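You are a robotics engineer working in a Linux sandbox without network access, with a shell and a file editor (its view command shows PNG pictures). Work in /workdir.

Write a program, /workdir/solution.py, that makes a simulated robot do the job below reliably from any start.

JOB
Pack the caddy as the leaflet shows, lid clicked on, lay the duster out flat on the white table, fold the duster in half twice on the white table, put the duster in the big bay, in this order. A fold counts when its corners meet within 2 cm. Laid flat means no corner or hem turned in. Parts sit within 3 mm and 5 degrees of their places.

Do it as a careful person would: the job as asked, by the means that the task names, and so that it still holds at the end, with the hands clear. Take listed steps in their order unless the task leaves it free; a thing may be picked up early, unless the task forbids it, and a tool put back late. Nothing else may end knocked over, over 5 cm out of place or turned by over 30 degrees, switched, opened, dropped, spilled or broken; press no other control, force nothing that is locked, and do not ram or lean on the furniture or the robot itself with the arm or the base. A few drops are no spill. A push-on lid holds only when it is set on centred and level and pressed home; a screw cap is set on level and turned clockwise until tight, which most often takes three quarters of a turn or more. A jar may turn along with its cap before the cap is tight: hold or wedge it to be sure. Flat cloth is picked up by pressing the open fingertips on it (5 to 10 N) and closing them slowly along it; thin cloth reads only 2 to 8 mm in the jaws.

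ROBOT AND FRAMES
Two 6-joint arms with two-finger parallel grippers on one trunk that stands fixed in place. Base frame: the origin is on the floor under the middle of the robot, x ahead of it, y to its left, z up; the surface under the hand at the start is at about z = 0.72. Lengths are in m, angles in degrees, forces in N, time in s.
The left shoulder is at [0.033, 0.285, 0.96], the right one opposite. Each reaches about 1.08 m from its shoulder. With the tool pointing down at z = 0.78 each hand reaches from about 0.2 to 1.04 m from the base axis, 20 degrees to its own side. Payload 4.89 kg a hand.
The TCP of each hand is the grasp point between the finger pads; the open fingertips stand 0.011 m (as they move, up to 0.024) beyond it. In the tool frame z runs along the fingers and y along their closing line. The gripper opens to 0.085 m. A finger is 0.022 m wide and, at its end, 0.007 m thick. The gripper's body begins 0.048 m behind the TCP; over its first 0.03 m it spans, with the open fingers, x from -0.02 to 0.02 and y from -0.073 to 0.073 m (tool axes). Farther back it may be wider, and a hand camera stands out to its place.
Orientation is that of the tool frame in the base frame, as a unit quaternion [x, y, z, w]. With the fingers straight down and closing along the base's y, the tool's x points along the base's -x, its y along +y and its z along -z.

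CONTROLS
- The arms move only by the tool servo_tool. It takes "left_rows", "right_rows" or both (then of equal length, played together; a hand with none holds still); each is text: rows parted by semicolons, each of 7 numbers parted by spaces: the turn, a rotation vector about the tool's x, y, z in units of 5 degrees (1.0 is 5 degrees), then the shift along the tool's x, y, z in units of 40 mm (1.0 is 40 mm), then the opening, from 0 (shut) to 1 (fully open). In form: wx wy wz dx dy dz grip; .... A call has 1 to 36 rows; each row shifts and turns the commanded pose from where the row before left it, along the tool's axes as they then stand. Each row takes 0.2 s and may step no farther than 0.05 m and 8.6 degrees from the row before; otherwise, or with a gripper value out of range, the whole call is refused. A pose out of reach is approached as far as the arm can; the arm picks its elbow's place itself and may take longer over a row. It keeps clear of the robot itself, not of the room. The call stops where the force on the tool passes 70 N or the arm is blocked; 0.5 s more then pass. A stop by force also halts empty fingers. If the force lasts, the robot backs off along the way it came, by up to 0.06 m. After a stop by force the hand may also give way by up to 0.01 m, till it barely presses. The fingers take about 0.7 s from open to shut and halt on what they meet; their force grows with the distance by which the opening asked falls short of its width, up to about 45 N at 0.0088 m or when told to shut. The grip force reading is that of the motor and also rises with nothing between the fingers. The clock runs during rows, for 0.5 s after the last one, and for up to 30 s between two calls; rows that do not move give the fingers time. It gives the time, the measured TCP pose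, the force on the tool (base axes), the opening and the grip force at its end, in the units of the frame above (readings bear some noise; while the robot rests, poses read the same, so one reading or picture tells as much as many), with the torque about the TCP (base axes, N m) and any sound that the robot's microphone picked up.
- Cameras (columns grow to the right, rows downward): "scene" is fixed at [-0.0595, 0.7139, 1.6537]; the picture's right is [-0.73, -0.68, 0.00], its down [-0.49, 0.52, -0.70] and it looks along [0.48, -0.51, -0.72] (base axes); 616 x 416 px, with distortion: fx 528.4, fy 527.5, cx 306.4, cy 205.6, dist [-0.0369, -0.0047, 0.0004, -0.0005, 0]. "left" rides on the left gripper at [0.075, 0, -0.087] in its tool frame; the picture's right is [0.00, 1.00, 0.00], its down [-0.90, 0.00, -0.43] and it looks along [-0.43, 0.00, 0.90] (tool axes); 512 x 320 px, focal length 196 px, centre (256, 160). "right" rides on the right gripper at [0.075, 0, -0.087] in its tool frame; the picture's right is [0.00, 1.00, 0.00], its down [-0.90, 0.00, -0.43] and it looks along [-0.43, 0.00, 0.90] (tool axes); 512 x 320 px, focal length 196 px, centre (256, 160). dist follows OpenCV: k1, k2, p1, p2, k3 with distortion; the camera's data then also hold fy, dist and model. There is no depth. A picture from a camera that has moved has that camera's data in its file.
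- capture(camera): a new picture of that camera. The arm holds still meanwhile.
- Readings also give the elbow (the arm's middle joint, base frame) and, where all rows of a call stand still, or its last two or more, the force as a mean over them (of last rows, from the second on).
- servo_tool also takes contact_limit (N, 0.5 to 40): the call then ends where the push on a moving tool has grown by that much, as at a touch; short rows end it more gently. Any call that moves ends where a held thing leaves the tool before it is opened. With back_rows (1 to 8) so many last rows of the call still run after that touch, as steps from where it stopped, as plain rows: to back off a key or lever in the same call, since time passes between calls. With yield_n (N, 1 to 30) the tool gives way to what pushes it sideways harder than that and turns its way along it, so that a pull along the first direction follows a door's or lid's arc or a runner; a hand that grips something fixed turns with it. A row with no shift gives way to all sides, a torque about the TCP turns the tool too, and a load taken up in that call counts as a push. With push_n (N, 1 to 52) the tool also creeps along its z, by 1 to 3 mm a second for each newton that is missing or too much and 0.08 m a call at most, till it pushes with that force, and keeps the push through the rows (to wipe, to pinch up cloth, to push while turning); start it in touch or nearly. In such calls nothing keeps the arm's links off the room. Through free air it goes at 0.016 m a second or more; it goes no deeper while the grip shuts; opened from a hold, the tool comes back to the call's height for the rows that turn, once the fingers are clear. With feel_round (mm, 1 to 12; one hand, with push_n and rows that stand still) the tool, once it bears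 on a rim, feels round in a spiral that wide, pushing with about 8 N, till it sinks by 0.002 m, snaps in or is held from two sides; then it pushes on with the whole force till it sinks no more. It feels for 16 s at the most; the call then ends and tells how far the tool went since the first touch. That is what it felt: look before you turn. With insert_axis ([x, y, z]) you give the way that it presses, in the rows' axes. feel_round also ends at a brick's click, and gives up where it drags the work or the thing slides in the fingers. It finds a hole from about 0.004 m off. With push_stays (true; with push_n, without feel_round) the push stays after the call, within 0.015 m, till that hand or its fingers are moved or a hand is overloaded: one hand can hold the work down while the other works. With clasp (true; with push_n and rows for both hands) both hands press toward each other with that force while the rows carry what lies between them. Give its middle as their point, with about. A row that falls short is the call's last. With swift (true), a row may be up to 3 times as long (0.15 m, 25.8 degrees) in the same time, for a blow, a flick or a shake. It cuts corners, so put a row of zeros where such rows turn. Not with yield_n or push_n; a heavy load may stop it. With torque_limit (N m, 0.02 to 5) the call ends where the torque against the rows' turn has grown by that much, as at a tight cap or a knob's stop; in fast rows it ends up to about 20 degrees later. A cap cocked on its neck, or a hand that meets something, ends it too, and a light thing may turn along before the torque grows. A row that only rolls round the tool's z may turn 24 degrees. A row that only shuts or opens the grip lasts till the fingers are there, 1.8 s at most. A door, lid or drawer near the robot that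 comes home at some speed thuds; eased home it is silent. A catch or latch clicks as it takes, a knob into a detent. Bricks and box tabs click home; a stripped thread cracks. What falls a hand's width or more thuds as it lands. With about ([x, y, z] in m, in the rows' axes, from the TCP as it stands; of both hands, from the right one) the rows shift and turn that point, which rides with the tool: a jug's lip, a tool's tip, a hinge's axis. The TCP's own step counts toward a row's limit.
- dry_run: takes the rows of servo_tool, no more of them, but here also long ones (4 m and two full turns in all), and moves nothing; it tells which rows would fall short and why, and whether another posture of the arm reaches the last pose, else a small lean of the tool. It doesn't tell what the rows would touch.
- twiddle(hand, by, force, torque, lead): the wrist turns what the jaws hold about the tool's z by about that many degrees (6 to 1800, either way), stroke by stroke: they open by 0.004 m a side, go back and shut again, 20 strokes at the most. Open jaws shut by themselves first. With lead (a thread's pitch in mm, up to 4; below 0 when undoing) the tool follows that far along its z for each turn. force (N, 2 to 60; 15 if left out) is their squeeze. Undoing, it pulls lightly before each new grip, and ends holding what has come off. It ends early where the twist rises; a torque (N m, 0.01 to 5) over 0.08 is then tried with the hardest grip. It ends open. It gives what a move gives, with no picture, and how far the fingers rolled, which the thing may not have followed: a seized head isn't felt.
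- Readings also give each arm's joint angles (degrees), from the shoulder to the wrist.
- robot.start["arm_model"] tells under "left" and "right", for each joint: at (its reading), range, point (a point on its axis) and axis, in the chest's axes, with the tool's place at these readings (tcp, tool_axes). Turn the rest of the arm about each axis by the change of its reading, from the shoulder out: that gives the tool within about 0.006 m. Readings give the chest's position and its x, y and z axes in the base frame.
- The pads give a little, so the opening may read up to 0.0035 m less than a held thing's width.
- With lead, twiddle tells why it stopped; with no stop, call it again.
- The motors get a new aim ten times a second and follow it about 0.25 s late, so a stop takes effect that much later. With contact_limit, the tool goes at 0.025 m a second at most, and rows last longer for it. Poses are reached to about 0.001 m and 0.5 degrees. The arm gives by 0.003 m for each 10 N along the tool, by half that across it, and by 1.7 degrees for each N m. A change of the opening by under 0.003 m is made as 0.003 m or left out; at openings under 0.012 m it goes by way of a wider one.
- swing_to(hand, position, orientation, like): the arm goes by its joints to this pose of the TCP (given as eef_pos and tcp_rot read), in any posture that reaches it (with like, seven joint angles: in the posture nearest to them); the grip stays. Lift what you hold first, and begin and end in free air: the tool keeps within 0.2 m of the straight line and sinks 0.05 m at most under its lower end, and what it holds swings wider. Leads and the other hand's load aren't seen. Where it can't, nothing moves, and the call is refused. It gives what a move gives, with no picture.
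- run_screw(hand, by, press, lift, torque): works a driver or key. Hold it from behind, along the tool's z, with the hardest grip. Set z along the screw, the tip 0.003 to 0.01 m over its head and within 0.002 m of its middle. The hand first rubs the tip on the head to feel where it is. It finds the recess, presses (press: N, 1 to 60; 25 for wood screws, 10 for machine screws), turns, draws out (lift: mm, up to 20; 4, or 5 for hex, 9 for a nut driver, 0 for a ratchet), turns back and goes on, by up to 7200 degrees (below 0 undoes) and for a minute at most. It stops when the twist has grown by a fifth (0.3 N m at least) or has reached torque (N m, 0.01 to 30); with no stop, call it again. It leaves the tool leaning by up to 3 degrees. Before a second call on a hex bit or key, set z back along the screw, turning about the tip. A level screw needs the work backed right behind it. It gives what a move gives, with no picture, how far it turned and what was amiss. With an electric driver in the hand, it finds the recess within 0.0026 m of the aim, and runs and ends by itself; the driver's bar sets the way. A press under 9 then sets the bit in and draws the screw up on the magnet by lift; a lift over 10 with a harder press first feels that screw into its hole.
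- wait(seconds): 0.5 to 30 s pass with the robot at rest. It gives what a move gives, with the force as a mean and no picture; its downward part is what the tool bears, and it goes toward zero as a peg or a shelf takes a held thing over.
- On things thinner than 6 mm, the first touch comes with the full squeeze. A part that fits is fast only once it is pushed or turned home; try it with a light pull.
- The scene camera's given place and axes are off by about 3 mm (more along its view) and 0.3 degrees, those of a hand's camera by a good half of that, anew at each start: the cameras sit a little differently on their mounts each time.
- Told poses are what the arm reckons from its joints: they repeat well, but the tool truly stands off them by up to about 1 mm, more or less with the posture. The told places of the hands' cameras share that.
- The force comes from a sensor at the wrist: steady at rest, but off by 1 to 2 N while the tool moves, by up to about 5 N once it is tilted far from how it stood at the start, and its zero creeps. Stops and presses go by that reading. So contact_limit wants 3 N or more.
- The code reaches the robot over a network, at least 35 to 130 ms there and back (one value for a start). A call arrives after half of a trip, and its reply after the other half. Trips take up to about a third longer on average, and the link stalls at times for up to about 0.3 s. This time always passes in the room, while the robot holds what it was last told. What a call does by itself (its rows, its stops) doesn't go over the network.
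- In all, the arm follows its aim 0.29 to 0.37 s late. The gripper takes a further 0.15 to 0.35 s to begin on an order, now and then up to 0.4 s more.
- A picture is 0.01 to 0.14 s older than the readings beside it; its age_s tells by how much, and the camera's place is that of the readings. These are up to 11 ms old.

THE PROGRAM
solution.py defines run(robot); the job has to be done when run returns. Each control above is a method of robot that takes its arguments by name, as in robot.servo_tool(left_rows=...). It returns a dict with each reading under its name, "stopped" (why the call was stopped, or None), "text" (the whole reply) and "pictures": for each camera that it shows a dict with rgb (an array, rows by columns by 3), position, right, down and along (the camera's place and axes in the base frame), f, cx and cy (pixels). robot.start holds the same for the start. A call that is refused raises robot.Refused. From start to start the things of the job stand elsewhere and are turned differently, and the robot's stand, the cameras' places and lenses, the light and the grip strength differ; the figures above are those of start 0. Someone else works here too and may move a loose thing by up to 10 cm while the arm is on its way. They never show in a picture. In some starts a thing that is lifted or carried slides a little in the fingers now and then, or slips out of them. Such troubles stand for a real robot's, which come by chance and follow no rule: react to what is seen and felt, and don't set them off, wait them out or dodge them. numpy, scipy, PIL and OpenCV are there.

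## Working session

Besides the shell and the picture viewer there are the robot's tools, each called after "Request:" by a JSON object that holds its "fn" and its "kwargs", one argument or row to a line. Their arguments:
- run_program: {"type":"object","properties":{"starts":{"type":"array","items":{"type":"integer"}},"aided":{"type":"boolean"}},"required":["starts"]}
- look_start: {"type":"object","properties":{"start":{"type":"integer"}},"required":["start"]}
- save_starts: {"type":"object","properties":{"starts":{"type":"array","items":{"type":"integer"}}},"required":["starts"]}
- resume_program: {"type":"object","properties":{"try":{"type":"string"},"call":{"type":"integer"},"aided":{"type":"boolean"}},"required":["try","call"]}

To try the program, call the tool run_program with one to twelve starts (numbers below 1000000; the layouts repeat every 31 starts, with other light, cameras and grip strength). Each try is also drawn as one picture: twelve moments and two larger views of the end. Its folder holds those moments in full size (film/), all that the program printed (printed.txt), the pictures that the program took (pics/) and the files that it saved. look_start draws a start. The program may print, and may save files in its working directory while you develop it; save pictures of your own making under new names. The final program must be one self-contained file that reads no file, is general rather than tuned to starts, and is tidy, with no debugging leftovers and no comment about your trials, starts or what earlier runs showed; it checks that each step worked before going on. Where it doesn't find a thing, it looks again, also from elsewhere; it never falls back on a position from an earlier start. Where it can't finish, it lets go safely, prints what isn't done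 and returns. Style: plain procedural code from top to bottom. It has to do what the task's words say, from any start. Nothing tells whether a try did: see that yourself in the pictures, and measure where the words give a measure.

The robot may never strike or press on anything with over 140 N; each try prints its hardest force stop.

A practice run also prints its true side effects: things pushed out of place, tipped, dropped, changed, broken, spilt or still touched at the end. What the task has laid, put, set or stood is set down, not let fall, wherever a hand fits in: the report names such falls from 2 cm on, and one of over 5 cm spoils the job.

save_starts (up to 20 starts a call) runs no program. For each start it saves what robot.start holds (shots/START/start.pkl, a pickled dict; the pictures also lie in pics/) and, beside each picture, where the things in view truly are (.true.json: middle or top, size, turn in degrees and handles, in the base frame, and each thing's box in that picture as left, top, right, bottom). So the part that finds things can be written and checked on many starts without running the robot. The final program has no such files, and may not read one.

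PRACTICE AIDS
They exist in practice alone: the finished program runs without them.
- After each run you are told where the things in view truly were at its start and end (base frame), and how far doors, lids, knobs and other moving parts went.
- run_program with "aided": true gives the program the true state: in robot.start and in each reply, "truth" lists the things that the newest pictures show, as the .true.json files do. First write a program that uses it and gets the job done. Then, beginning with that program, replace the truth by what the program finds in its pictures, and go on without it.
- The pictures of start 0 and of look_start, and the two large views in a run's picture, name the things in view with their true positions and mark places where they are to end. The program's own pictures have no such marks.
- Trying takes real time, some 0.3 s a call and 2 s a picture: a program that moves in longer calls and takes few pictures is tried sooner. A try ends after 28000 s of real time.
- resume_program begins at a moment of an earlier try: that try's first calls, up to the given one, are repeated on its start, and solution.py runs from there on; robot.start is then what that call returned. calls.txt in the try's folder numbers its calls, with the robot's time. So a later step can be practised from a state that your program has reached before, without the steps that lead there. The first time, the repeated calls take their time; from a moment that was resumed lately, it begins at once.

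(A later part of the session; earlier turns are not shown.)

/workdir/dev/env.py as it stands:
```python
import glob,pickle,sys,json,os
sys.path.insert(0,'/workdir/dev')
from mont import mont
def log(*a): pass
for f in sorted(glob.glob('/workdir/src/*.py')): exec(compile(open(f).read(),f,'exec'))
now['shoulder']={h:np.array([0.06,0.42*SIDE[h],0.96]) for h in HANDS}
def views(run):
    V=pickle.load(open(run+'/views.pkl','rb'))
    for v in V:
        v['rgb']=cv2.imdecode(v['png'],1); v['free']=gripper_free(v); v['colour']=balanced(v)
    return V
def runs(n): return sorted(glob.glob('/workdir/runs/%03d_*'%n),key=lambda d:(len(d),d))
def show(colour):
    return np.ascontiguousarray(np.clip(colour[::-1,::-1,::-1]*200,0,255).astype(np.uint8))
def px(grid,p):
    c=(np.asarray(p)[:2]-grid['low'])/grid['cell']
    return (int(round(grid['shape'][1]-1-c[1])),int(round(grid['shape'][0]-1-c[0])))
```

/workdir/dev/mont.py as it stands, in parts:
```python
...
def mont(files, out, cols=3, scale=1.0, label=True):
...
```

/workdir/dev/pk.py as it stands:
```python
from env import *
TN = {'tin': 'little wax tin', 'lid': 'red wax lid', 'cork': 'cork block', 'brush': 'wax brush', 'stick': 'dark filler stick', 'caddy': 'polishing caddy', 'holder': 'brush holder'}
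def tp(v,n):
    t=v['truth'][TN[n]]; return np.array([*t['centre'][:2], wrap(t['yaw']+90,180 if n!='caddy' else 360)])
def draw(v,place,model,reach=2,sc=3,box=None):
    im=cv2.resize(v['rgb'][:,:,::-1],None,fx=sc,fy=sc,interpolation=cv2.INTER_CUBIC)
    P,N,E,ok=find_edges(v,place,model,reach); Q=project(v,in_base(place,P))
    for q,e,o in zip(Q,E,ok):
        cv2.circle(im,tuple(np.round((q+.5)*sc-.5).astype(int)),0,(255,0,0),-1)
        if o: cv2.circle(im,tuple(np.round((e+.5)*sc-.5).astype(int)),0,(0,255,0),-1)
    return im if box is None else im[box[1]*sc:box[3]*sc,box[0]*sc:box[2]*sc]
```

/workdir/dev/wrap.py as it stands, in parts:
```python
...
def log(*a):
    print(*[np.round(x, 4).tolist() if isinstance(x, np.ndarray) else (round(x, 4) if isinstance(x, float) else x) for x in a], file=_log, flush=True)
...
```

Request:
{"fn": "run_program", "kwargs": {
  "starts": [62,61,48,4,5,7,8,10,11,12,16,18],
  "aided": true
}}

```text
start 62: the program ran to its end; ended at 220 s after 112 calls; force stops 0; side effects: none; picture: runs/013_start62/film.png
truly, at the start (base frame, m): little wax tin middle [0.292, 0.03, 0.736], turned 120.0 degrees; cork block middle [0.388, 0.03, 0.735], turned -6.0 degrees; dark filler stick middle [0.547, 0.043, 0.755], turned -90.0 degrees; wax brush middle [0.497, 0.043, 0.767], turned -90.0 degrees; red wax lid middle [0.557, -0.063, 0.725], turned 7.0 degrees; duster middle [0.465, -0.226, 0.744], its own corners [[0.505, -0.272, 0.721], [0.454, -0.365, 0.721], [0.537, -0.259, 0.735], [0.399, -0.083, 0.721]], 21% lying open; white table top [0.517, -0.06, 0.72], turned -90.0 degrees; big bay top [0.444, 0.21, 0.725], turned -90.0 degrees; caddy leaflet middle [0.718, 0.28, 0.853], turned -92.0 degrees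; brush holder middle [0.522, 0.043, 0.73], turned -90.0 degrees; polishing caddy middle [0.408, 0.21, 0.734], turned -90.0 degrees
truly, at the end (base frame, m): little wax tin middle [0.295, 0.277, 0.742], turned 116.0 degrees; cork block middle [0.296, 0.214, 0.741], turned -90.0 degrees; dark filler stick middle [0.296, 0.165, 0.756], turned -180.0 degrees; wax brush middle [0.297, 0.125, 0.768], turned -111.0 degrees; red wax lid middle [0.295, 0.277, 0.758], turned -13.0 degrees; duster middle [0.465, -0.226, 0.744], its own corners [[0.505, -0.272, 0.721], [0.454, -0.365, 0.721], [0.537, -0.259, 0.735], [0.399, -0.083, 0.721]], 21% lying open; white table top [0.517, -0.06, 0.72], turned -90.0 degrees; big bay top [0.447, 0.208, 0.725], turned -90.0 degrees; polishing caddy middle [0.411, 0.208, 0.734], turned -90.0 degrees; brush holder middle [0.522, 0.043, 0.73], turned -90.0 degrees; caddy leaflet middle [0.718, 0.28, 0.853], turned -92.0 degrees; upright divider middle [0.453, -0.875, 0.768], turned -90.0 degrees
packed

start 61: the program ran to its end; ended at 176 s after 110 calls; force stops 0; side effects: none; picture: runs/013_start61/film.png
truly, at the start (base frame, m): little wax tin middle [0.621, 0.079, 0.736], turned 86.0 degrees; cork block middle [0.915, -0.041, 0.735], turned -39.0 degrees; dark filler stick middle [0.872, 0.111, 0.755], turned -89.0 degrees; wax brush middle [0.822, 0.109, 0.767], turned -89.0 degrees; red wax lid middle [0.701, 0.083, 0.725], turned -85.0 degrees; duster middle [0.786, -0.153, 0.748], its own corners [[0.822, -0.169, 0.721], [0.791, -0.243, 0.722], [0.84, -0.147, 0.787], [0.809, -0.06, 0.721]], 17% lying open; white table top [0.817, -0.01, 0.72], turned -90.0 degrees; big bay top [0.744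, 0.26, 0.725], turned -90.0 degrees; polishing caddy middle [0.708, 0.26, 0.734], turned -90.0 degrees; brush holder middle [0.847, 0.11, 0.73], turned -89.0 degrees
truly, at the end (base frame, m): little wax tin middle [0.594, 0.33, 0.742], turned 65.0 degrees; cork block middle [0.909, -0.051, 0.735], turned -41.0 degrees; dark filler stick middle [0.872, 0.111, 0.755], turned -89.0 degrees; wax brush middle [0.822, 0.109, 0.767], turned -89.0 degrees; red wax lid middle [0.594, 0.33, 0.758], turned -104.0 degrees; duster middle [0.786, -0.153, 0.748], its own corners [[0.822, -0.169, 0.721], [0.791, -0.243, 0.722], [0.84, -0.147, 0.787], [0.809, -0.06, 0.721]], 17% lying open; white table top [0.817, -0.01, 0.72], turned -90.0 degrees; big bay top [0.744, 0.26, 0.725], turned -90.0 degrees; brush holder middle [0.847, 0.11, 0.73], turned -89.0 degrees; polishing caddy middle [0.708, 0.26, 0.734], turned -90.0 degrees; caddy leaflet middle [1.013, 0.319, 0.853], turned -89.0 degrees; corner cap middle [0.588, -0.825, 0.739], turned -90.0 degrees
<run_path>.Trouble: the cork does not show clearly

start 48: the program ran to its end; ended at 224 s after 114 calls; force stops 0; side effects: none; picture: runs/013_start48/film.png
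truly, at the start (base frame, m): little wax tin middle [0.616, 0.1, 0.736], turned -20.0 degrees; cork block middle [0.98, 0.083, 0.735], turned 51.0 degrees; dark filler stick middle [0.774, 0.163, 0.755], turned -87.0 degrees; wax brush middle [0.724, 0.16, 0.767], turned -87.0 degrees; red wax lid middle [0.798, 0.045, 0.725], turned 13.0 degrees; duster middle [0.73, -0.175, 0.746], its own corners [[0.777, -0.214, 0.721], [0.706, -0.269, 0.721], [0.79, -0.238, 0.721], [0.751, -0.086, 0.725]], 16% lying open; white table top [0.817, 0.04, 0.72], turned -90.0 degrees; big bay top [0.744, 0.31, 0.725], turned -90.0 degrees; polishing caddy middle [0.708, 0.31, 0.734], turned -90.0 degrees; brush holder middle [0.749, 0.162, 0.73], turned -87.0 degrees
truly, at the end (base frame, m): little wax tin middle [0.594, 0.379, 0.742], turned -41.0 degrees; cork block middle [0.593, 0.317, 0.741], turned 91.0 degrees; dark filler stick middle [0.593, 0.267, 0.756], turned 179.0 degrees; wax brush middle [0.593, 0.226, 0.768], turned -107.0 degrees; red wax lid middle [0.594, 0.379, 0.758], turned -7.0 degrees; duster middle [0.73, -0.175, 0.746], its own corners [[0.777, -0.214, 0.721], [0.706, -0.269, 0.721], [0.79, -0.238, 0.721], [0.751, -0.086, 0.725]], 16% lying open; white table top [0.817, 0.04, 0.72], turned -90.0 degrees; big bay top [0.744, 0.309, 0.725], turned -90.0 degrees; polishing caddy middle [0.708, 0.309, 0.734], turned -90.0 degrees; brush holder middle [0.749, 0.162, 0.73], turned -87.0 degrees; corner cap middle [0.588, -0.775, 0.739], turned -90.0 degrees; caddy leaflet middle [1.022, 0.395, 0.853], turned -91.0 degrees; corner cap middle [0.588, -0.817, 0.739], turned -90.0 degrees
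packed

start 4: the program ran to its end; ended at 207 s after 112 calls; force stops 0; side effects: none; picture: runs/013_start4/film.png
truly, at the start (base frame, m): little wax tin middle [0.748, 0.176, 0.736], turned 82.0 degrees; cork block middle [0.771, 0.092, 0.735], turned -96.0 degrees; dark filler stick middle [0.882, 0.174, 0.755], turned -95.0 degrees; wax brush middle [0.832, 0.178, 0.767], turned -95.0 degrees; red wax lid middle [0.591, 0.178, 0.725], turned 36.0 degrees; duster middle [0.667, -0.084, 0.744], its own corners [[0.697, -0.107, 0.721], [0.642, -0.182, 0.724], [0.736, -0.105, 0.721], [0.676, 0.031, 0.721]], 15% lying open; white table top [0.817, 0.09, 0.72], turned -90.0 degrees; big bay top [0.744, 0.36, 0.725], turned -90.0 degrees; polishing caddy middle [0.708, 0.36, 0.734], turned -90.0 degrees; brush holder middle [0.857, 0.176, 0.73], turned -95.0 degrees
truly, at the end (base frame, m): little wax tin middle [0.592, 0.429, 0.742], turned 73.0 degrees; cork block middle [0.592, 0.365, 0.741], turned -90.0 degrees; dark filler stick middle [0.592, 0.316, 0.756], turned 179.0 degrees; wax brush middle [0.593, 0.275, 0.768], turned -115.0 degrees; red wax lid middle [0.592, 0.429, 0.758], turned 15.0 degrees; duster middle [0.667, -0.084, 0.744], its own corners [[0.697, -0.107, 0.721], [0.642, -0.182, 0.724], [0.736, -0.105, 0.721], [0.676, 0.031, 0.721]], 15% lying open; white table top [0.817, 0.09, 0.72], turned -90.0 degrees; big bay top [0.743, 0.358, 0.725], turned -90.0 degrees; polishing caddy middle [0.707, 0.358, 0.734], turned -90.0 degrees; brush holder middle [0.857, 0.176, 0.73], turned -95.0 degrees; corner cap middle [0.588, -0.725, 0.739], turned -90.0 degrees; corner cap middle [0.588, -0.767, 0.739], turned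 -90.0 degrees; caddy leaflet middle [1.012, 0.447, 0.853], turned -93.0 degrees; corner cap middle [0.588, -0.809, 0.739], turned -90.0 degrees
packed

start 5: the program ran to its end; ended at 89 s after 62 calls; force stops 0; side effects: none; picture: runs/013_start5/film.png
truly, at the start (base frame, m): little wax tin middle [0.57, 0.104, 0.736], turned -103.0 degrees; cork block middle [0.665, 0.08, 0.735], turned 73.0 degrees; dark filler stick middle [0.783, 0.088, 0.755], turned -57.0 degrees; wax brush middle [0.741, 0.06, 0.767], turned -57.0 degrees; red wax lid middle [0.573, -0.015, 0.725], turned 78.0 degrees; duster middle [0.653, -0.205, 0.744], its own corners [[0.705, -0.224, 0.728], [0.655, -0.322, 0.721], [0.651, -0.165, 0.747], [0.668, -0.121, 0.721]], 19% lying open; white table top [0.767, -0.01, 0.72], turned -90.0 degrees; big bay top [0.694, 0.26, 0.725], turned -90.0 degrees; polishing caddy middle [0.658, 0.26, 0.734], turned -90.0 degrees; caddy leaflet middle [0.96, 0.347, 0.853], turned -89.0 degrees; brush holder middle [0.762, 0.074, 0.73], turned -57.0 degrees
truly, at the end (base frame, m): little wax tin middle [0.544, 0.33, 0.742], turned -133.0 degrees; cork block middle [0.543, 0.267, 0.741], turned 90.0 degrees; dark filler stick middle [0.783, 0.088, 0.755], turned -57.0 degrees; wax brush middle [0.741, 0.06, 0.767], turned -57.0 degrees; red wax lid middle [0.544, 0.33, 0.758], turned 58.0 degrees; duster middle [0.653, -0.205, 0.744], its own corners [[0.705, -0.224, 0.728], [0.655, -0.322, 0.721], [0.651, -0.165, 0.747], [0.668, -0.121, 0.721]], 19% lying open; white table top [0.767, -0.01, 0.72], turned -90.0 degrees; big bay top [0.694, 0.26, 0.725], turned -90.0 degrees; polishing caddy middle [0.658, 0.26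, 0.734], turned -90.0 degrees; brush holder middle [0.762, 0.074, 0.73], turned -57.0 degrees; caddy leaflet middle [0.96, 0.347, 0.853], turned -89.0 degrees; corner cap middle [0.538, -0.825, 0.739], turned -90.0 degrees
<run_path>.Trouble: the cork slipped

start 7: the program ran to its end; ended at 112 s after 75 calls; force stops 0; side effects: none; picture: runs/013_start7/film.png
truly, at the start (base frame, m): little wax tin middle [0.734, 0.097, 0.736], turned 61.0 degrees; cork block middle [0.642, 0.094, 0.735], turned 65.0 degrees; dark filler stick middle [0.901, 0.135, 0.755], turned -94.0 degrees; wax brush middle [0.851, 0.138, 0.767], turned -94.0 degrees; red wax lid middle [0.865, 0.046, 0.725], turned -33.0 degrees; duster middle [0.757, -0.152, 0.744], its own corners [[0.805, -0.179, 0.721], [0.717, -0.244, 0.721], [0.774, -0.134, 0.776], [0.766, -0.041, 0.721]], 19% lying open; white table top [0.867, 0.04, 0.72], turned -90.0 degrees; big bay top [0.794, 0.31, 0.725], turned -90.0 degrees; polishing caddy middle [0.758, 0.31, 0.734], turned -90.0 degrees
truly, at the end (base frame, m): little wax tin middle [0.644, 0.381, 0.742], turned 44.0 degrees; cork block middle [0.643, 0.316, 0.741], turned 90.0 degrees; dark filler stick middle [0.901, 0.135, 0.755], turned -94.0 degrees; wax brush middle [0.851, 0.138, 0.767], turned -94.0 degrees; red wax lid middle [0.644, 0.381, 0.758], turned -52.0 degrees; duster middle [0.757, -0.152, 0.744], its own corners [[0.805, -0.179, 0.721], [0.717, -0.244, 0.721], [0.774, -0.134, 0.776], [0.766, -0.041, 0.721]], 19% lying open; white table top [0.867, 0.04, 0.72], turned -90.0 degrees; big bay top [0.794, 0.31, 0.725], turned -90.0 degrees; polishing caddy middle [0.758, 0.31, 0.734], turned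 -90.0 degrees; brush holder middle [0.876, 0.136, 0.73], turned -94.0 degrees; caddy leaflet middle [1.052, 0.405, 0.853], turned -92.0 degrees; corner cap middle [0.638, -0.775, 0.739], turned -90.0 degrees
<run_path>.Trouble: the cork does not sit in its place

start 8: the program ran to its end; ended at 106 s after 70 calls; force stops 0; side effects: none; picture: runs/013_start8/film.png
truly, at the start (base frame, m): little wax tin middle [0.549, 0.104, 0.736], turned 88.0 degrees; cork block middle [0.708, 0.112, 0.735], turned 80.0 degrees; dark filler stick middle [0.766, 0.188, 0.755], turned -89.0 degrees; wax brush middle [0.716, 0.187, 0.767], turned -89.0 degrees; red wax lid middle [0.604, 0.201, 0.725], turned 96.0 degrees; duster middle [0.643, -0.107, 0.746], its own corners [[0.693, -0.136, 0.721], [0.62, -0.224, 0.721], [0.704, -0.142, 0.756], [0.601, 0.011, 0.721]], 21% lying open; white table top [0.767, 0.09, 0.72], turned -90.0 degrees; big bay top [0.694, 0.36, 0.725], turned -90.0 degrees; polishing caddy middle [0.658, 0.36, 0.734], turned -90.0 degrees; brush holder middle [0.741, 0.188, 0.73], turned -89.0 degrees; caddy leaflet middle [0.98, 0.427, 0.853], turned -90.0 degrees
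truly, at the end (base frame, m): little wax tin middle [0.544, 0.429, 0.742], turned 68.0 degrees; cork block middle [0.543, 0.367, 0.741], turned 90.0 degrees; dark filler stick middle [0.766, 0.188, 0.755], turned -89.0 degrees; wax brush middle [0.716, 0.187, 0.767], turned -89.0 degrees; red wax lid middle [0.544, 0.429, 0.758], turned 56.0 degrees; duster middle [0.643, -0.107, 0.746], its own corners [[0.693, -0.136, 0.721], [0.62, -0.224, 0.721], [0.704, -0.142, 0.756], [0.601, 0.011, 0.721]], 21% lying open; white table top [0.767, 0.09, 0.72], turned -90.0 degrees; big bay top [0.694, 0.36, 0.725], turned -90.0 degrees; polishing caddy middle [0.658, 0.36, 0.734], turned -90.0 degrees; brush holder middle [0.741, 0.188, 0.73], turned -89.0 degrees; corner cap middle [0.538, -0.725, 0.739], turned -90.0 degrees; corner cap middle [0.538, -0.767, 0.739], turned -90.0 degrees; corner cap middle [0.538, -0.809, 0.739], turned -90.0 degrees; caddy leaflet middle [0.98, 0.427, 0.853], turned -90.0 degrees; upright divider middle [0.703, -0.725, 0.768], turned -90.0 degrees; corner cap middle [0.538, -0.851, 0.739], turned -90.0 degrees
<run_path>.Trouble: the cork does not sit in its place

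start 10: the program ran to its end; ended at 175 s after 112 calls; force stops 0; side effects: none; picture: runs/013_start10/film.png
truly, at the start (base frame, m): little wax tin middle [0.538, 0.064, 0.736], turned -59.0 degrees; cork block middle [0.798, -0.035, 0.735], turned 148.0 degrees; dark filler stick middle [0.744, 0.09, 0.755], turned -89.0 degrees; wax brush middle [0.694, 0.089, 0.767], turned -89.0 degrees; red wax lid middle [0.415, 0.019, 0.725], turned -107.0 degrees; duster middle [0.569, -0.205, 0.748], its own corners [[0.621, -0.214, 0.724], [0.573, -0.305, 0.721], [0.566, -0.164, 0.794], [0.607, -0.137, 0.721]], 18% lying open; white table top [0.667, -0.01, 0.72], turned -90.0 degrees; big bay top [0.594, 0.26, 0.725], turned -90.0 degrees; caddy leaflet middle [0.875, 0.353, 0.853], turned -90.0 degrees; polishing caddy middle [0.558, 0.26, 0.734], turned -90.0 degrees; brush holder middle [0.719, 0.09, 0.73], turned -89.0 degrees
truly, at the end (base frame, m): little wax tin middle [0.444, 0.33, 0.742], turned -79.0 degrees; cork block middle [0.442, 0.267, 0.741], turned 90.0 degrees; dark filler stick middle [0.442, 0.219, 0.756], turned 180.0 degrees; wax brush middle [0.442, 0.177, 0.768], turned -110.0 degrees; red wax lid middle [0.444, 0.33, 0.758], turned -128.0 degrees; duster middle [0.569, -0.205, 0.748], its own corners [[0.621, -0.214, 0.724], [0.573, -0.305, 0.721], [0.566, -0.164, 0.794], [0.607, -0.137, 0.721]], 18% lying open; white table top [0.667, -0.01, 0.72], turned -90.0 degrees; big bay top [0.594, 0.26, 0.725], turned -90.0 degrees; polishing caddy middle [0.558, 0.26, 0.734], turned -90.0 degrees; brush holder middle [0.719, 0.09, 0.73], turned -89.0 degrees; corner cap middle [0.438, -0.825, 0.739], turned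 -90.0 degrees; upright divider middle [0.603, -0.825, 0.768], turned -90.0 degrees; caddy leaflet middle [0.875, 0.353, 0.853], turned -90.0 degrees
packed

start 11: the program ran to its end; ended at 185 s after 113 calls; force stops 0; side effects: none; picture: runs/013_start11/film.png
truly, at the start (base frame, m): little wax tin middle [0.617, 0.007, 0.736], turned 13.0 degrees; cork block middle [0.817, 0.01, 0.735], turned 74.0 degrees; dark filler stick middle [0.729, 0.114, 0.755], turned -82.0 degrees; wax brush middle [0.68, 0.106, 0.767], turned -82.0 degrees; red wax lid middle [0.447, 0.075, 0.725], turned 95.0 degrees; duster middle [0.593, -0.191, 0.746], its own corners [[0.633, -0.205, 0.721], [0.607, -0.292, 0.721], [0.599, -0.163, 0.771], [0.558, -0.098, 0.721]], 19% lying open; white table top [0.667, -0.01, 0.72], turned -90.0 degrees; big bay top [0.594, 0.26, 0.725], turned -90.0 degrees; polishing caddy middle [0.558, 0.26, 0.734], turned -90.0 degrees; brush holder middle [0.704, 0.11, 0.73], turned -82.0 degrees; caddy leaflet middle [0.869, 0.326, 0.853], turned -90.0 degrees
truly, at the end (base frame, m): little wax tin middle [0.445, 0.33, 0.742], turned -7.0 degrees; cork block middle [0.445, 0.266, 0.741], turned 90.0 degrees; dark filler stick middle [0.445, 0.217, 0.756], turned -180.0 degrees; wax brush middle [0.445, 0.177, 0.768], turned -102.0 degrees; red wax lid middle [0.445, 0.33, 0.758], turned 26.0 degrees; duster middle [0.593, -0.191, 0.746], its own corners [[0.633, -0.205, 0.721], [0.607, -0.292, 0.721], [0.599, -0.163, 0.771], [0.558, -0.098, 0.721]], 19% lying open; white table top [0.667, -0.01, 0.72], turned -90.0 degrees; big bay top [0.595, 0.26, 0.725], turned -90.0 degrees; polishing caddy middle [0.559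, 0.26, 0.734], turned -90.0 degrees; brush holder middle [0.705, 0.109, 0.73], turned -82.0 degrees; corner cap middle [0.438, -0.825, 0.739], turned -90.0 degrees; caddy leaflet middle [0.869, 0.326, 0.853], turned -90.0 degrees; upright divider middle [0.603, -0.825, 0.768], turned -90.0 degrees
packed

start 12: the program ran to its end; ended at 106 s after 71 calls; force stops 0; side effects: none; picture: runs/013_start12/film.png
truly, at the start (base frame, m): little wax tin middle [0.555, 0.245, 0.736], turned 140.0 degrees; cork block middle [0.581, 0.162, 0.735], turned 16.0 degrees; dark filler stick middle [0.845, 0.235, 0.755], turned -101.0 degrees; wax brush middle [0.796, 0.245, 0.767], turned -101.0 degrees; red wax lid middle [0.64, 0.249, 0.725], turned -9.0 degrees; duster middle [0.75, -0.007, 0.749], its own corners [[0.792, -0.021, 0.721], [0.723, -0.11, 0.721], [0.792, 0.005, 0.771], [0.712, 0.106, 0.721]], 16% lying open; white table top [0.767, 0.14, 0.72], turned -90.0 degrees; big bay top [0.694, 0.41, 0.725], turned -90.0 degrees; polishing caddy middle [0.658, 0.41, 0.734], turned -90.0 degrees
truly, at the end (base frame, m): little wax tin middle [0.544, 0.48, 0.742], turned 121.0 degrees; cork block middle [0.543, 0.417, 0.741], turned -90.0 degrees; dark filler stick middle [0.845, 0.235, 0.755], turned -101.0 degrees; wax brush middle [0.796, 0.245, 0.767], turned -101.0 degrees; red wax lid middle [0.544, 0.48, 0.758], turned -50.0 degrees; duster middle [0.75, -0.007, 0.749], its own corners [[0.792, -0.021, 0.721], [0.723, -0.11, 0.721], [0.792, 0.005, 0.771], [0.712, 0.106, 0.721]], 16% lying open; white table top [0.767, 0.14, 0.72], turned -90.0 degrees; big bay top [0.694, 0.41, 0.725], turned -90.0 degrees; polishing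 caddy middle [0.658, 0.41, 0.734], turned -90.0 degrees; brush holder middle [0.821, 0.24, 0.73], turned -101.0 degrees; corner cap middle [0.538, -0.675, 0.739], turned -90.0 degrees; corner cap middle [0.538, -0.717, 0.739], turned -90.0 degrees; corner cap middle [0.538, -0.759, 0.739], turned -90.0 degrees; upright divider middle [0.703, -0.675, 0.768], turned -90.0 degrees; caddy leaflet middle [0.96, 0.504, 0.853], turned -95.0 degrees; corner cap middle [0.538, -0.801, 0.739], turned -90.0 degrees
<run_path>.Trouble: the cork does not sit in its place

start 16: the program ran to its end; ended at 36 s after 21 calls; force stops 0; side effects: none; picture: runs/013_start16/film.png
truly, at the start (base frame, m): little wax tin middle [0.578, 0.037, 0.736], turned -177.0 degrees; cork block middle [0.708, 0.02, 0.735], turned -122.0 degrees; dark filler stick middle [0.86, 0.042, 0.755], turned -70.0 degrees; wax brush middle [0.813, 0.025, 0.767], turned -70.0 degrees; red wax lid middle [0.661, 0.105, 0.725], turned -94.0 degrees; duster middle [0.719, -0.206, 0.743], its own corners [[0.763, -0.252, 0.721], [0.694, -0.304, 0.721], [0.762, -0.173, 0.776], [0.746, -0.117, 0.721]], 18% lying open; white table top [0.817, -0.01, 0.72], turned -90.0 degrees; big bay top [0.744, 0.26, 0.725], turned -90.0 degrees; polishing caddy middle [0.708, 0.26, 0.734], turned -90.0 degrees; caddy leaflet middle [1.015, 0.345, 0.853], turned -88.0 degrees
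truly, at the end (base frame, m): little wax tin middle [0.583, 0.028, 0.736], turned -176.0 degrees; cork block middle [0.708, 0.02, 0.735], turned -122.0 degrees; dark filler stick middle [0.86, 0.042, 0.755], turned -70.0 degrees; wax brush middle [0.813, 0.025, 0.767], turned -70.0 degrees; red wax lid middle [0.661, 0.105, 0.725], turned -94.0 degrees; duster middle [0.719, -0.206, 0.743], its own corners [[0.763, -0.252, 0.721], [0.694, -0.304, 0.721], [0.762, -0.173, 0.776], [0.746, -0.117, 0.721]], 18% lying open; white table top [0.817, -0.01, 0.72], turned -90.0 degrees; big bay top [0.744, 0.26, 0.725], turned -90.0 degrees; polishing caddy middle [0.708, 0.26, 0.734], turned -90.0 degrees; brush holder middle [0.837, 0.033, 0.73], turned -70.0 degrees; corner cap middle [0.588, -0.825, 0.739], turned -90.0 degrees
<run_path>.Trouble: the tin slipped

start 18: the program ran to its end; ended at 156 s after 85 calls; force stops 0; side effects: none; picture: runs/013_start18/film.png
truly, at the start (base frame, m): little wax tin middle [0.769, -0.009, 0.736], turned 12.0 degrees; cork block middle [0.633, 0.043, 0.735], turned -10.0 degrees; dark filler stick middle [0.778, 0.097, 0.755], turned -105.0 degrees; wax brush middle [0.73, 0.109, 0.767], turned -105.0 degrees; red wax lid middle [0.54, 0.081, 0.725], turned 111.0 degrees; duster middle [0.73, -0.173, 0.743], its own corners [[0.766, -0.186, 0.721], [0.723, -0.273, 0.721], [0.75, -0.15, 0.776], [0.714, -0.075, 0.721]], 20% lying open; white table top [0.767, -0.01, 0.72], turned -90.0 degrees; big bay top [0.694, 0.26, 0.725], turned -90.0 degrees; polishing caddy middle [0.658, 0.26, 0.734], turned -90.0 degrees; caddy leaflet middle [0.927, 0.359, 0.853], turned -90.0 degrees; brush holder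 middle [0.754, 0.103, 0.73], turned -105.0 degrees
truly, at the end (base frame, m): little wax tin middle [0.542, 0.323, 0.742], turned -30.0 degrees; cork block middle [0.544, 0.25, 0.753], turned -87.0 degrees; dark filler stick middle [0.778, 0.097, 0.755], turned -105.0 degrees; wax brush middle [0.73, 0.109, 0.767], turned -105.0 degrees; red wax lid middle [0.542, 0.323, 0.758], turned 101.0 degrees; duster middle [0.73, -0.173, 0.743], its own corners [[0.766, -0.186, 0.721], [0.723, -0.273, 0.721], [0.75, -0.15, 0.776], [0.714, -0.075, 0.721]], 20% lying open; white table top [0.767, -0.01, 0.72], turned -90.0 degrees; big bay top [0.692, 0.252, 0.725], turned -91.0 degrees; polishing caddy middle [0.656, 0.252, 0.734], turned -91.0 degrees; brush holder middle [0.754, 0.103, 0.73], turned -105.0 degrees; caddy leaflet middle [0.927, 0.359, 0.853], turned -90.0 degrees; corner cap middle [0.538, -0.825, 0.739], turned -90.0 degrees
<run_path>.Trouble: the cork slipped
```

```bash
cd /workdir && cat > dev/tl <<'E'
#!/bin/bash
# tl run start n : tail of the log without the long parts
grep -v -E '^(  |Traceback)' /workdir/runs/$1_start$2/log.txt | tail -${3:-15} | sed -E 's/<pack_caddy//; s/ \[\[0\..*$//; s/stopped in row ([0-9]+) \((left|right) hand\): the force on the tool changed.*/TOUCH r\1/; s/.insert_axis.: \[[^]]*\]//' | cut -c1-${4:-250}
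E
chmod +x dev/tl; dev/tl 013 5 11; echo; dev/tl 013 16 9; echo; dev/tl 013 18 27; echo;  dev/tl 013 61 8; grep -h 'SITS cork' runs/013*/log.txt
```

```text
#55 78.6 take<pack   L2[0.6027 0.0938 0.7802|-22.5 0.0 0.1] F[0.1, -0.2, 0.3] w0.0592
#56 80.3 take<pack {'contact_limit': 5}  L2[0.6033 0.0927 0.7588|-22.5 -0.1 0.1] F[0.1, -0.4, 0.7] w0.0592
#57 82.5 set_jaws<take<pack   L3[0.6033 0.0927 0.7588|-22.5 -0.1 0.1] F[0.1, -0.5, 1.2] w0.0348
#58 83.4 take<pack   L1[0.6033 0.0927 0.7588|-22.5 -0.1 0.1] F[0.3, -0.4, 1.2] w0.0348
#59 84.8 carry<aim<pack   L4[0.6032 0.0929 0.8029|-22.5 -0.1 0.1] F[0.3, -0.3, 0.0] w0.0348
#60 87.4 carry<aim<pack   L9[0.5449 0.2673 0.8022|0.1 0.0 0.0] F[0.3, -0.5, -0.2] w0.0232 stopped in row 9 (left hand): the held thing left the tool; the commanded pose is now the measured one
SLIPPED cork
#61 89.0 pack   L2[0.5453 0.2674 0.8822|0.1 -0.0 0.1] F[0.3, -0.3, -0.3] w0.0853
#62 capture 14 left pack
<run_path>.Trouble: the cork slipped


#16 29.2 take<pack {'contact_limit': 5}  L2[0.5780 0.0375 0.7564|20.0 -0.2 0.2] F[0.2, 0.0, 0.8] w0.0765
#17 31.7 set_jaws<take<pack   L3[0.5780 0.0375 0.7566|20.0 -0.2 0.2] F[-0.1, 0.1, 1.4] w0.0507
#18 32.7 take<pack   L1[0.5780 0.0375 0.7566|20.0 -0.2 0.2] F[0.1, 0.0, 1.4] w0.0507
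#19 34.5 carry<aim<pack   L4[0.5781 0.0375 0.8001|20.0 -0.2 0.2] F[-0.4, 0.1, 0.2] w0.0394 stopped in row 4 (left hand): the held thing left the tool; the commanded pose is now the measured one
SLIPPED tin
#20 36.3 pack   L2[0.5773 0.0378 0.8805|20.0 0.1 0.0] F[-0.3, 0.1, -0.4] w0.0847
#21 capture 7 left pack
<run_path>.Trouble: the tin slipped


#66 127.8 settle<lower_in   L2[0.5415 0.3232 0.7872|-0.6 0.3 0.1] F[0.1, 0.2, 0.4] w0.0528
#67 129.2 lower_in<pack {'contact_limit': 5}  L1[0.5411 0.3237 0.7771|-0.6 0.0 0.5] F[0.0, 1.0, 1.6] w0.0528 TOUCH r1
DEPTH lid [-0.0003, 0.0004, 0.0006]
#68 130.5 set_jaws<release<pack   L1[0.5411 0.3237 0.7771|-0.6 0.0 0.5] F[0.0, 0.6, 0.5] w0.0621
#69 131.5 release<pack   L2[0.5415 0.3236 0.8067|-0.6 0.1 0.5] F[0.8, 0.0, 0.2] w0.0621
#70 132.7 set_jaws<release<pack   L1[0.5414 0.3236 0.8069|-0.6 0.1 0.5] F[0.8, 0.0, 0.3] w0.0848
#71 capture 13 left sits_right<pack
CADDY [0.0002, -0.0, -0.0575] 1.0
SITS lid [0.0001, 0.0004, 0.5924] 0.9697
#72 134.7 press_lid<pack   L3[0.5406 0.3244 0.8061|-0.1 -0.0 -0.2] F[0.2, 0.7, 0.4] w0.0000
#73 135.6 press_lid<pack   L1[0.5416 0.3250 0.7908|-0.1 -0.3 0.2] F[0.6, 0.2, 0.3] w0.0000
#74 138.2 press_lid<pack {'push_n': 28}  L10[0.5413 0.3248 0.7862|-0.1 0.5 0.2] F[-4.3, 0.6, 27.1] w0.0000 heard: snap
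#75 139.3 press_lid<pack   L2[0.5408 0.3242 0.7949|-0.1 0.1 -0.2] F[1.1, 0.2, 0.1] w0.0000
#76 142.9 travel<look_closely   L15[0.6371 0.0464 0.7914|79.8 -0.3 0.0] F[0.6, 0.4, 0.8] w0.0851
#77 capture 14 left look_closely<take<pack
FIND cork [0.63, 0.0378, 80.0] [0.6317, 0.0435, 79.6921] 0.9574
#78 144.8 take<pack   L2[0.6321 0.0435 0.7806|79.8 -0.3 0.0] F[0.7, 0.5, 0.9] w0.0592
#79 146.5 take<pack {'contact_limit': 5}  L2[0.6315 0.0437 0.7590|79.8 0.4 -0.1] F[0.8, 0.4, 0.7] w0.0589
#80 148.5 set_jaws<take<pack   L3[0.6315 0.0437 0.7591|79.8 0.4 -0.1] F[0.8, 0.4, 0.8] w0.0349
#81 149.3 take<pack   L1[0.6315 0.0437 0.7591|79.8 0.4 -0.1] F[0.8, 0.7, 1.0] w0.0349
#82 150.8 carry<aim<pack   L4[0.6318 0.0430 0.8033|79.8 0.4 -0.1] F[0.6, 0.0, 0.5] w0.0349
#83 153.8 carry<aim<pack   L12[0.5408 0.2611 0.8033|-0.8 -0.2 -0.3] F[0.1, 0.1, 0.5] w0.0230 stopped in row 12 (left hand): the held thing left the tool; the commanded pose is now the measured one
SLIPPED cork
#84 155.6 pack   L2[0.5408 0.2609 0.8832|-0.8 -0.1 -0.3] F[0.9, 0.3, 0.9] w0.0851
#85 capture 15 left pack
<run_path>.Trouble: the cork slipped


#107 171.5 travel<look_closely   L17[0.9067 -0.0464 0.7907|-40.2 11.7 -9.8] F[0.8, 0.6, 1.2] w0.0848
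#108 capture 33 left look_closely<take<pack
FIND cork [0.9031, -0.0441, -40.0] [0.9048, -0.0447, -31.1953] 0.3301
#109 175.6 look_over<find_parts   L16[0.8057 0.0655 1.0891|-0.2 3.1 -6.9] F[1.0, 0.2, 0.4] w0.0848 R16[0.4495 -0.5694 1.0799|0.0 0.0 0.0] F[0.7, 0.2, 0.0] w0.0853
#110 capture 34 left look_over<find_parts<look_closely
FIND cork [0.9064, -0.0476, 50.0] [0.9109, -0.0501, 50.0233] 0.9643
<run_path>.Trouble: the cork does not show clearly

SITS cork [0.0025, -0.002, 1.0882] 0.5319
SITS cork [0.0026, -0.0015, 0.0632] 0.6771
SITS cork [0.0053, -0.0018, -0.389] 0.5532
SITS cork [0.0026, -0.0011, 0.0553] 0.6129
SITS cork [0.0011, -0.0017, -0.9525] 0.4167
SITS cork [0.0024, -0.0018, -0.6608] 0.5161
SITS cork [0.0052, -0.0021, 0.0551] 0.5376
SITS cork [0.0049, -0.0012, 1.0888] 0.5161
```

```bash
cd /workdir && for s in 18 62 48 4 10 11; do echo "== $s"; grep -E '^(HELD|DEPTH|CADDY)' runs/013_start$s/log.txt | awk '/^CADDY/{if ($NF<0.9 || $0 ~ /0\.00[2-9]/) print; next} /^DEPTH/{if ($0 !~ /, -?0\.00[0-2][0-9]*\]|, -?0\.0\]/) print; next} {print}' | cut -c1-130; done; dev/tl 013 18 100 210 | sed -n '1,36p' | grep -v capture
```

```text
== 18
HELD tin [0.0001, 0.0008] -0.0009 1.0 [0.542, 0.3303] 0.7622 [0.543, 0.33, 0.779] 0
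DEPTH tin [-0.0004, 0.0002, 0.0059]
DEPTH tin [0.0006, -0.001, 0.0059]
HELD tin [0.0003, 0.0001] -0.0013 1.0 [0.5423, 0.3303] 0.7632 [0.543, 0.329, 0.779] 0
CADDY [-0.0017, -0.0068, -0.5878] 0.984
HELD lid [-0.0006, 0.0003] -0.0004 1.0 [0.5409, 0.3248] 0.7739 [0.541, 0.324, 0.779] 1
== 62
HELD tin [0.0008, -0.0013] -0.0073 1.0 [0.2927, 0.2781] 0.7631 [0.293, 0.278, 0.773] 1
CADDY [0.0011, -0.0001, 0.0448] 0.8761
CADDY [0.0001, 0.0, -0.032] 0.8832
HELD lid [-0.0, 0.0004] -0.0004 0.9508 [0.2952, 0.2786] 0.7741 [0.296, 0.28, 0.779] 0
CADDY [-0.0001, -0.0001, -0.012] 0.7861
DEPTH lid [0.0008, -0.0002, 0.0045]
HELD cork [0.0001, 0.0007] 0.0 0.7586 [0.2952, 0.214] 0.7627 [0.296, 0.215, 0.778] 0
CADDY [0.0002, 0.0, 0.0684] 0.8859
HELD brush [0.0014, -0.0005] 0.0 0.9333 [0.2946, 0.124] 0.7809 [0.296, 0.125, 0.823] 1
CADDY [0.0005, 0.0004, 0.1606] 0.8734
DEPTH brush [-0.0001, -0.0004, 0.012]
CADDY [0.0021, -0.0008, 0.2049] 0.9492
HELD stick [0.0026, 0.0007] 0.0 0.5 [0.2971, 0.1638] 0.7795 [0.298, 0.163, 0.809] 0
CADDY [-0.0022, -0.0006, -0.2575] 1.0
DEPTH stick [0.0008, -0.0001, 0.0121]
CADDY [0.0007, 0.0006, -0.0029] 1.0
== 48
HELD tin [0.0006, 0.0014] -0.0013 1.0 [0.594, 0.3802] 0.764 [0.593, 0.381, 0.78] 0
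CADDY [0.0005, -0.0004, 0.0062] 0.8873
CADDY [-0.0001, 0.0001, 0.0008] 0.8777
HELD lid [-0.0012, 0.0001] 0.0004 0.9815 [0.5959, 0.3818] 0.7757 [0.595, 0.381, 0.781] 0
CADDY [0.0, 0.0001, 0.0083] 0.8661
HELD cork [0.0012, -0.0019] 0.0 0.7727 [0.5937, 0.3171] 0.7641 [0.595, 0.316, 0.779] 0
DEPTH cork [-0.0, 0.0007, 0.0097]
HELD brush [0.0009, -0.0008] 0.0 1.0 [0.5935, 0.2274] 0.7799 [0.593, 0.226, 0.822] 0
HELD stick [-0.0004, -0.0015] 0.0 0.8333 [0.5958, 0.2693] 0.7806 [0.594, 0.27, 0.811] 1
DEPTH stick [-0.0, 0.0001, 0.0115]
== 4
HELD tin [0.0012, -0.0005] -0.0012 1.0 [0.5922, 0.4291] 0.7648 [0.593, 0.429, 0.781] 0
HELD lid [-0.0002, 0.0] 0.0 1.0 [0.592, 0.4292] 0.7751 [0.593, 0.43, 0.781] 0
DEPTH lid [0.0002, 0.0002, 0.0047]
HELD cork [0.0003, -0.0023] 0.0 0.5965 [0.5922, 0.3652] 0.7645 [0.593, 0.366, 0.78] 0
HELD brush [0.0014, 0.0002] 0.0 1.0 [0.5924, 0.2746] 0.7797 [0.594, 0.275, 0.822] 0
HELD stick [0.0013, -0.001] 0.0 0.6667 [0.592, 0.3147] 0.7813 [0.592, 0.314, 0.811] 0
DEPTH stick [-0.0003, 0.0004, 0.0093]
== 10
HELD tin [0.0004, 0.0009] -0.0008 1.0 [0.4445, 0.3307] 0.7637 [0.444, 0.331, 0.78] 0
CADDY [0.0005, -0.0, 0.0272] 0.8679
CADDY [-0.0003, -0.0001, -0.0824] 0.8633
HELD lid [-0.0005, 0.0005] -0.0003 1.0 [0.445, 0.3319] 0.7749 [0.444, 0.331, 0.78] 0
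CADDY [0.0, 0.0001, 0.0307] 0.8767
DEPTH lid [-0.0001, -0.0001, 0.0052]
CADDY [0.0002, -0.0, 0.0026] 0.8552
HELD cork [-0.0012, 0.0011] 0.0 0.5424 [0.4438, 0.2674] 0.7633 [0.443, 0.266, 0.778] 0
HELD brush [0.0003, -0.0007] 0.0 0.9412 [0.4443, 0.1787] 0.7793 [0.443, 0.177, 0.821] 0
HELD stick [-0.0014, -0.0009] 0.0 0.9167 [0.4448, 0.219] 0.7794 [0.444, 0.219, 0.809] 0
DEPTH stick [-0.0, 0.0005, 0.0123]
== 11
HELD tin [0.0009, -0.0011] -0.0008 1.0 [0.4436, 0.3276] 0.7634 [0.443, 0.328, 0.78] 0
CADDY [0.0, -0.0, 0.0086] 1.0
HELD lid [0.0011, -0.0] 0.0005 1.0 [0.4442, 0.3283] 0.7747 [0.445, 0.329, 0.78] 0
DEPTH lid [0.0005, -0.0004, 0.0054]
HELD cork [0.0002, -0.0006] 0.0 0.6441 [0.444, 0.2665] 0.763 [0.443, 0.268, 0.778] 0
HELD brush [0.0011, 0.0003] 0.0 1.0 [0.4445, 0.1755] 0.7804 [0.444, 0.177, 0.823] 0
HELD stick [0.0009, 0.0015] 0.0 0.6667 [0.4457, 0.2172] 0.781 [0.447, 0.218, 0.811] 0
CADDY [-0.0008, 0.0001, -0.0051] 1.0
#9 16.7 travel<learn_camera   L12[0.5615 0.2510 0.8197|-0.1 0.2 0.2] F[0.7, 0.6, 0.2] w0.0851
#11 20.4 travel<learn_camera   L15[0.5614 0.2513 0.8199|100.0 -0.2 -0.0] F[-0.3, 0.3, 0.4] w0.0851
MOUNT [-0.0004, -0.001, -0.0049, 0.1547, -0.2064, -0.0114] 1.0 [0.6571, 0.2601, -0.2025]
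#13 24.7 travel<look_closely   L16[0.7706 -0.0054 0.7945|20.1 -0.2 0.1] F[0.5, 0.4, 0.9] w0.0851
FIND tin [0.768, -0.0077, 0.0] [0.7677, -0.0084, 0.0016] 1.0
#15 26.5 take<pack   L2[0.7672 -0.0081 0.7833|20.1 0.0 -0.2] F[1.0, 0.1, 0.5] w0.0765
#16 28.4 take<pack {'contact_limit': 5}  L2[0.7675 -0.0087 0.7561|19.7 0.5 0.1] F[0.1, 0.2, 1.1] w0.0765
#17 30.4 set_jaws<take<pack   L3[0.7676 -0.0088 0.7562|19.7 0.1 0.5] F[-0.4, 0.3, 1.1] w0.0506
#18 31.2 take<pack   L1[0.7676 -0.0087 0.7562|19.7 0.1 0.5] F[-0.4, 0.2, 1.1] w0.0506
#19 32.7 carry<aim<pack   L4[0.7677 -0.0088 0.8005|19.7 0.1 0.5] F[0.4, 0.1, -0.6] w0.0506
#20 36.8 carry<aim<pack   L17[0.5418 0.3303 0.7984|0.2 0.3 0.3] F[-0.3, 0.0, 0.2] w0.0506
HELD tin [0.0001, 0.0008] -0.0009 1.0 [0.542, 0.3303] 0.7622 [0.543, 0.33, 0.779] 0
CADDY [-0.0002, 0.0, 0.0371] 1.0
#22 38.2 lower_in<pack   L3[0.5416 0.3301 0.7787|-0.2 0.3 0.3] F[0.2, -0.2, -0.5] w0.0496
#23 39.2 settle<lower_in   L2[0.5420 0.3291 0.7795|-0.2 0.3 0.3] F[-0.3, 0.3, -0.5] w0.0496
#24 40.3 settle<lower_in   L2[0.5415 0.3303 0.7791|-0.2 0.3 0.3] F[0.0, 0.5, -0.3] w0.0496
#25 41.3 settle<lower_in   L2[0.5420 0.3292 0.7789|-0.2 0.3 0.3] F[0.1, -0.2, 0.1] w0.0496
#26 42.7 lower_in<pack {'contact_limit': 5}  L1[0.5414 0.3299 0.7690|-0.2 0.3 0.3] F[0.1, 0.4, 1.1] w0.0496 TOUCH r1
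DEPTH tin [-0.0004, 0.0002, 0.0059]
#27 59.9 lower_in<pack {'push_n': 12, 'feel_round': 2, }  L2[0.5424 0.3287 0.7690|-1.1 0.0 0.5] F[-2.9, 3.6, 5.9] w0.0496 the left tool went since the first touch: [0.0008, -0.0013, 0.0001]
DEPTH tin [0.0006, -0.001, 0.0059]
#28 76.7 lower_in<pack {'push_n': 12, 'feel_round': 5, }  L2[0.5420 0.3229 0.7686|-1.5 0.6 0.2] F[3.2, 3.0, 7.9] w0.0496 the left tool went since the first touch: [-0.0003, -0.0057, -0.0003]
#29 78.2 set_aside<pack   L4[0.5403 0.3224 0.7878|-1.6 0.5 0.3] F[0.2, 1.1, -0.8] w0.0496
#30 79.1 carry<set_aside<pack   L1[0.5402 0.3224 0.7878|-1.6 0.5 0.3] F[0.5, 0.9, -0.6] w0.0496
#31 82.5 carry<set_aside<pack   L14[0.5257 -0.0201 0.7762|0.1 0.3 0.5] F[-0.1, 0.2, 0.1] w0.0496
#32 84.0 set_aside<pack {'contact_limit': 4}  L1[0.5257 -0.0199 0.7625|0.1 0.3 0.3] F[0.4, 0.6, 1.4] w0.0496 TOUCH r1
#33 85.1 set_jaws<release<set_aside<pack   L1[0.5257 -0.0199 0.7625|0.1 0.3 0.3] F[0.4, 0.4, 0.4] w0.0595
#34 86.2 release<set_aside<pack   L2[0.5258 -0.0199 0.7955|0.1 -0.1 0.3] F[0.3, 0.2, 0.6] w0.0595
#35 87.7 set_jaws<release<set_aside<pack   L1[0.5257 -0.0199 0.7946|0.1 -0.1 0.3] F[0.2, 0.4, 0.7] w0.0851
#36 89.4 travel<look_closely   L5[0.5265 -0.0196 0.7955|19.6 0.2 -0.1] F[0.5, 0.0, 0.5] w0.0851
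```

```bash
cd /workdir && for s in 62 48 4 10 11; do echo "== $s"; dev/tl 013 $s 300 400 | grep -E -A9 '^HELD stick' | grep -E '^(HELD|DEPTH|SITS)|feel_round' | sed -E 's/.*(L2\[[^]]*\]).*touch: /  \1 went /' ; done; cat > dev/t.py <<'E'
from pk import *
ims=[]
V=views('runs/013_start10')
for v in V:
    if v['who'][0]=='look_closely' and abs(v['pose'][2]-0.85)<0.03: ims.append(cv2.resize(v['rgb'][30:230,156:356,::-1],None,fx=2,fy=2,interpolation=cv2.INTER_CUBIC))
ims=ims[:2]
ims.append(cv2.resize(V[-1]['rgb'][0:200,100:300,::-1],None,fx=2,fy=2,interpolation=cv2.INTER_CUBIC))
for d in ('runs/013_start18','runs/013_start5','runs/013_start16'):
    ims.append(cv2.resize(views(d)[-1]['rgb'][30:230,156:356,::-1],None,fx=2,fy=2,interpolation=cv2.INTER_CUBIC))
mont(ims,'view/a.png',3,1.0)
E
python3 dev/t.py
```

```text
== 62
HELD stick [0.0026, 0.0007] 0.0 0.5 [0.2971, 0.1638] 0.7795 [0.298, 0.163, 0.809] 0
DEPTH stick [0.0008, -0.0001, 0.0121]
  L2[0.2966 0.1651 0.7767|-89.7 -0.4 -0.1] went [0.0003, 0.0013, -0.0119] stopped in row 2 (left hand): it sank and bears again, or is held from two sides; the commanded pose is now the measured one
DEPTH stick [0.0009, 0.0012, 0.0]
== 48
HELD stick [-0.0004, -0.0015] 0.0 0.8333 [0.5958, 0.2693] 0.7806 [0.594, 0.27, 0.811] 1
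DEPTH stick [-0.0, 0.0001, 0.0115]
  L2[0.5933 0.2670 0.7772|-91.1 -0.7 0.3] went [0.0004, -0.0008, 0.0]
DEPTH stick [0.0007, -0.0004, -0.0001]
== 4
HELD stick [0.0013, -0.001] 0.0 0.6667 [0.592, 0.3147] 0.7813 [0.592, 0.314, 0.811] 0
DEPTH stick [-0.0003, 0.0004, 0.0093]
  L2[0.5928 0.3163 0.7776|-91.1 -0.5 0.3] went [0.0006, -0.0003, 0.0]
DEPTH stick [0.0002, 0.0001, -0.0002]
== 10
HELD stick [-0.0014, -0.0009] 0.0 0.9167 [0.4448, 0.219] 0.7794 [0.444, 0.219, 0.809] 0
DEPTH stick [-0.0, 0.0005, 0.0123]
  L2[0.4419 0.2187 0.7780|-90.2 0.1 -0.2] went [0.0002, -0.001, -0.0119] stopped in row 2 (left hand): it sank and bears again, or is held from two sides; the commanded pose is now the measured one
DEPTH stick [-0.0001, -0.0005, 0.0004]
== 11
HELD stick [0.0009, 0.0015] 0.0 0.6667 [0.4457, 0.2172] 0.781 [0.447, 0.218, 0.811] 0
DEPTH stick [-0.0003, -0.0001, 0.0]
```

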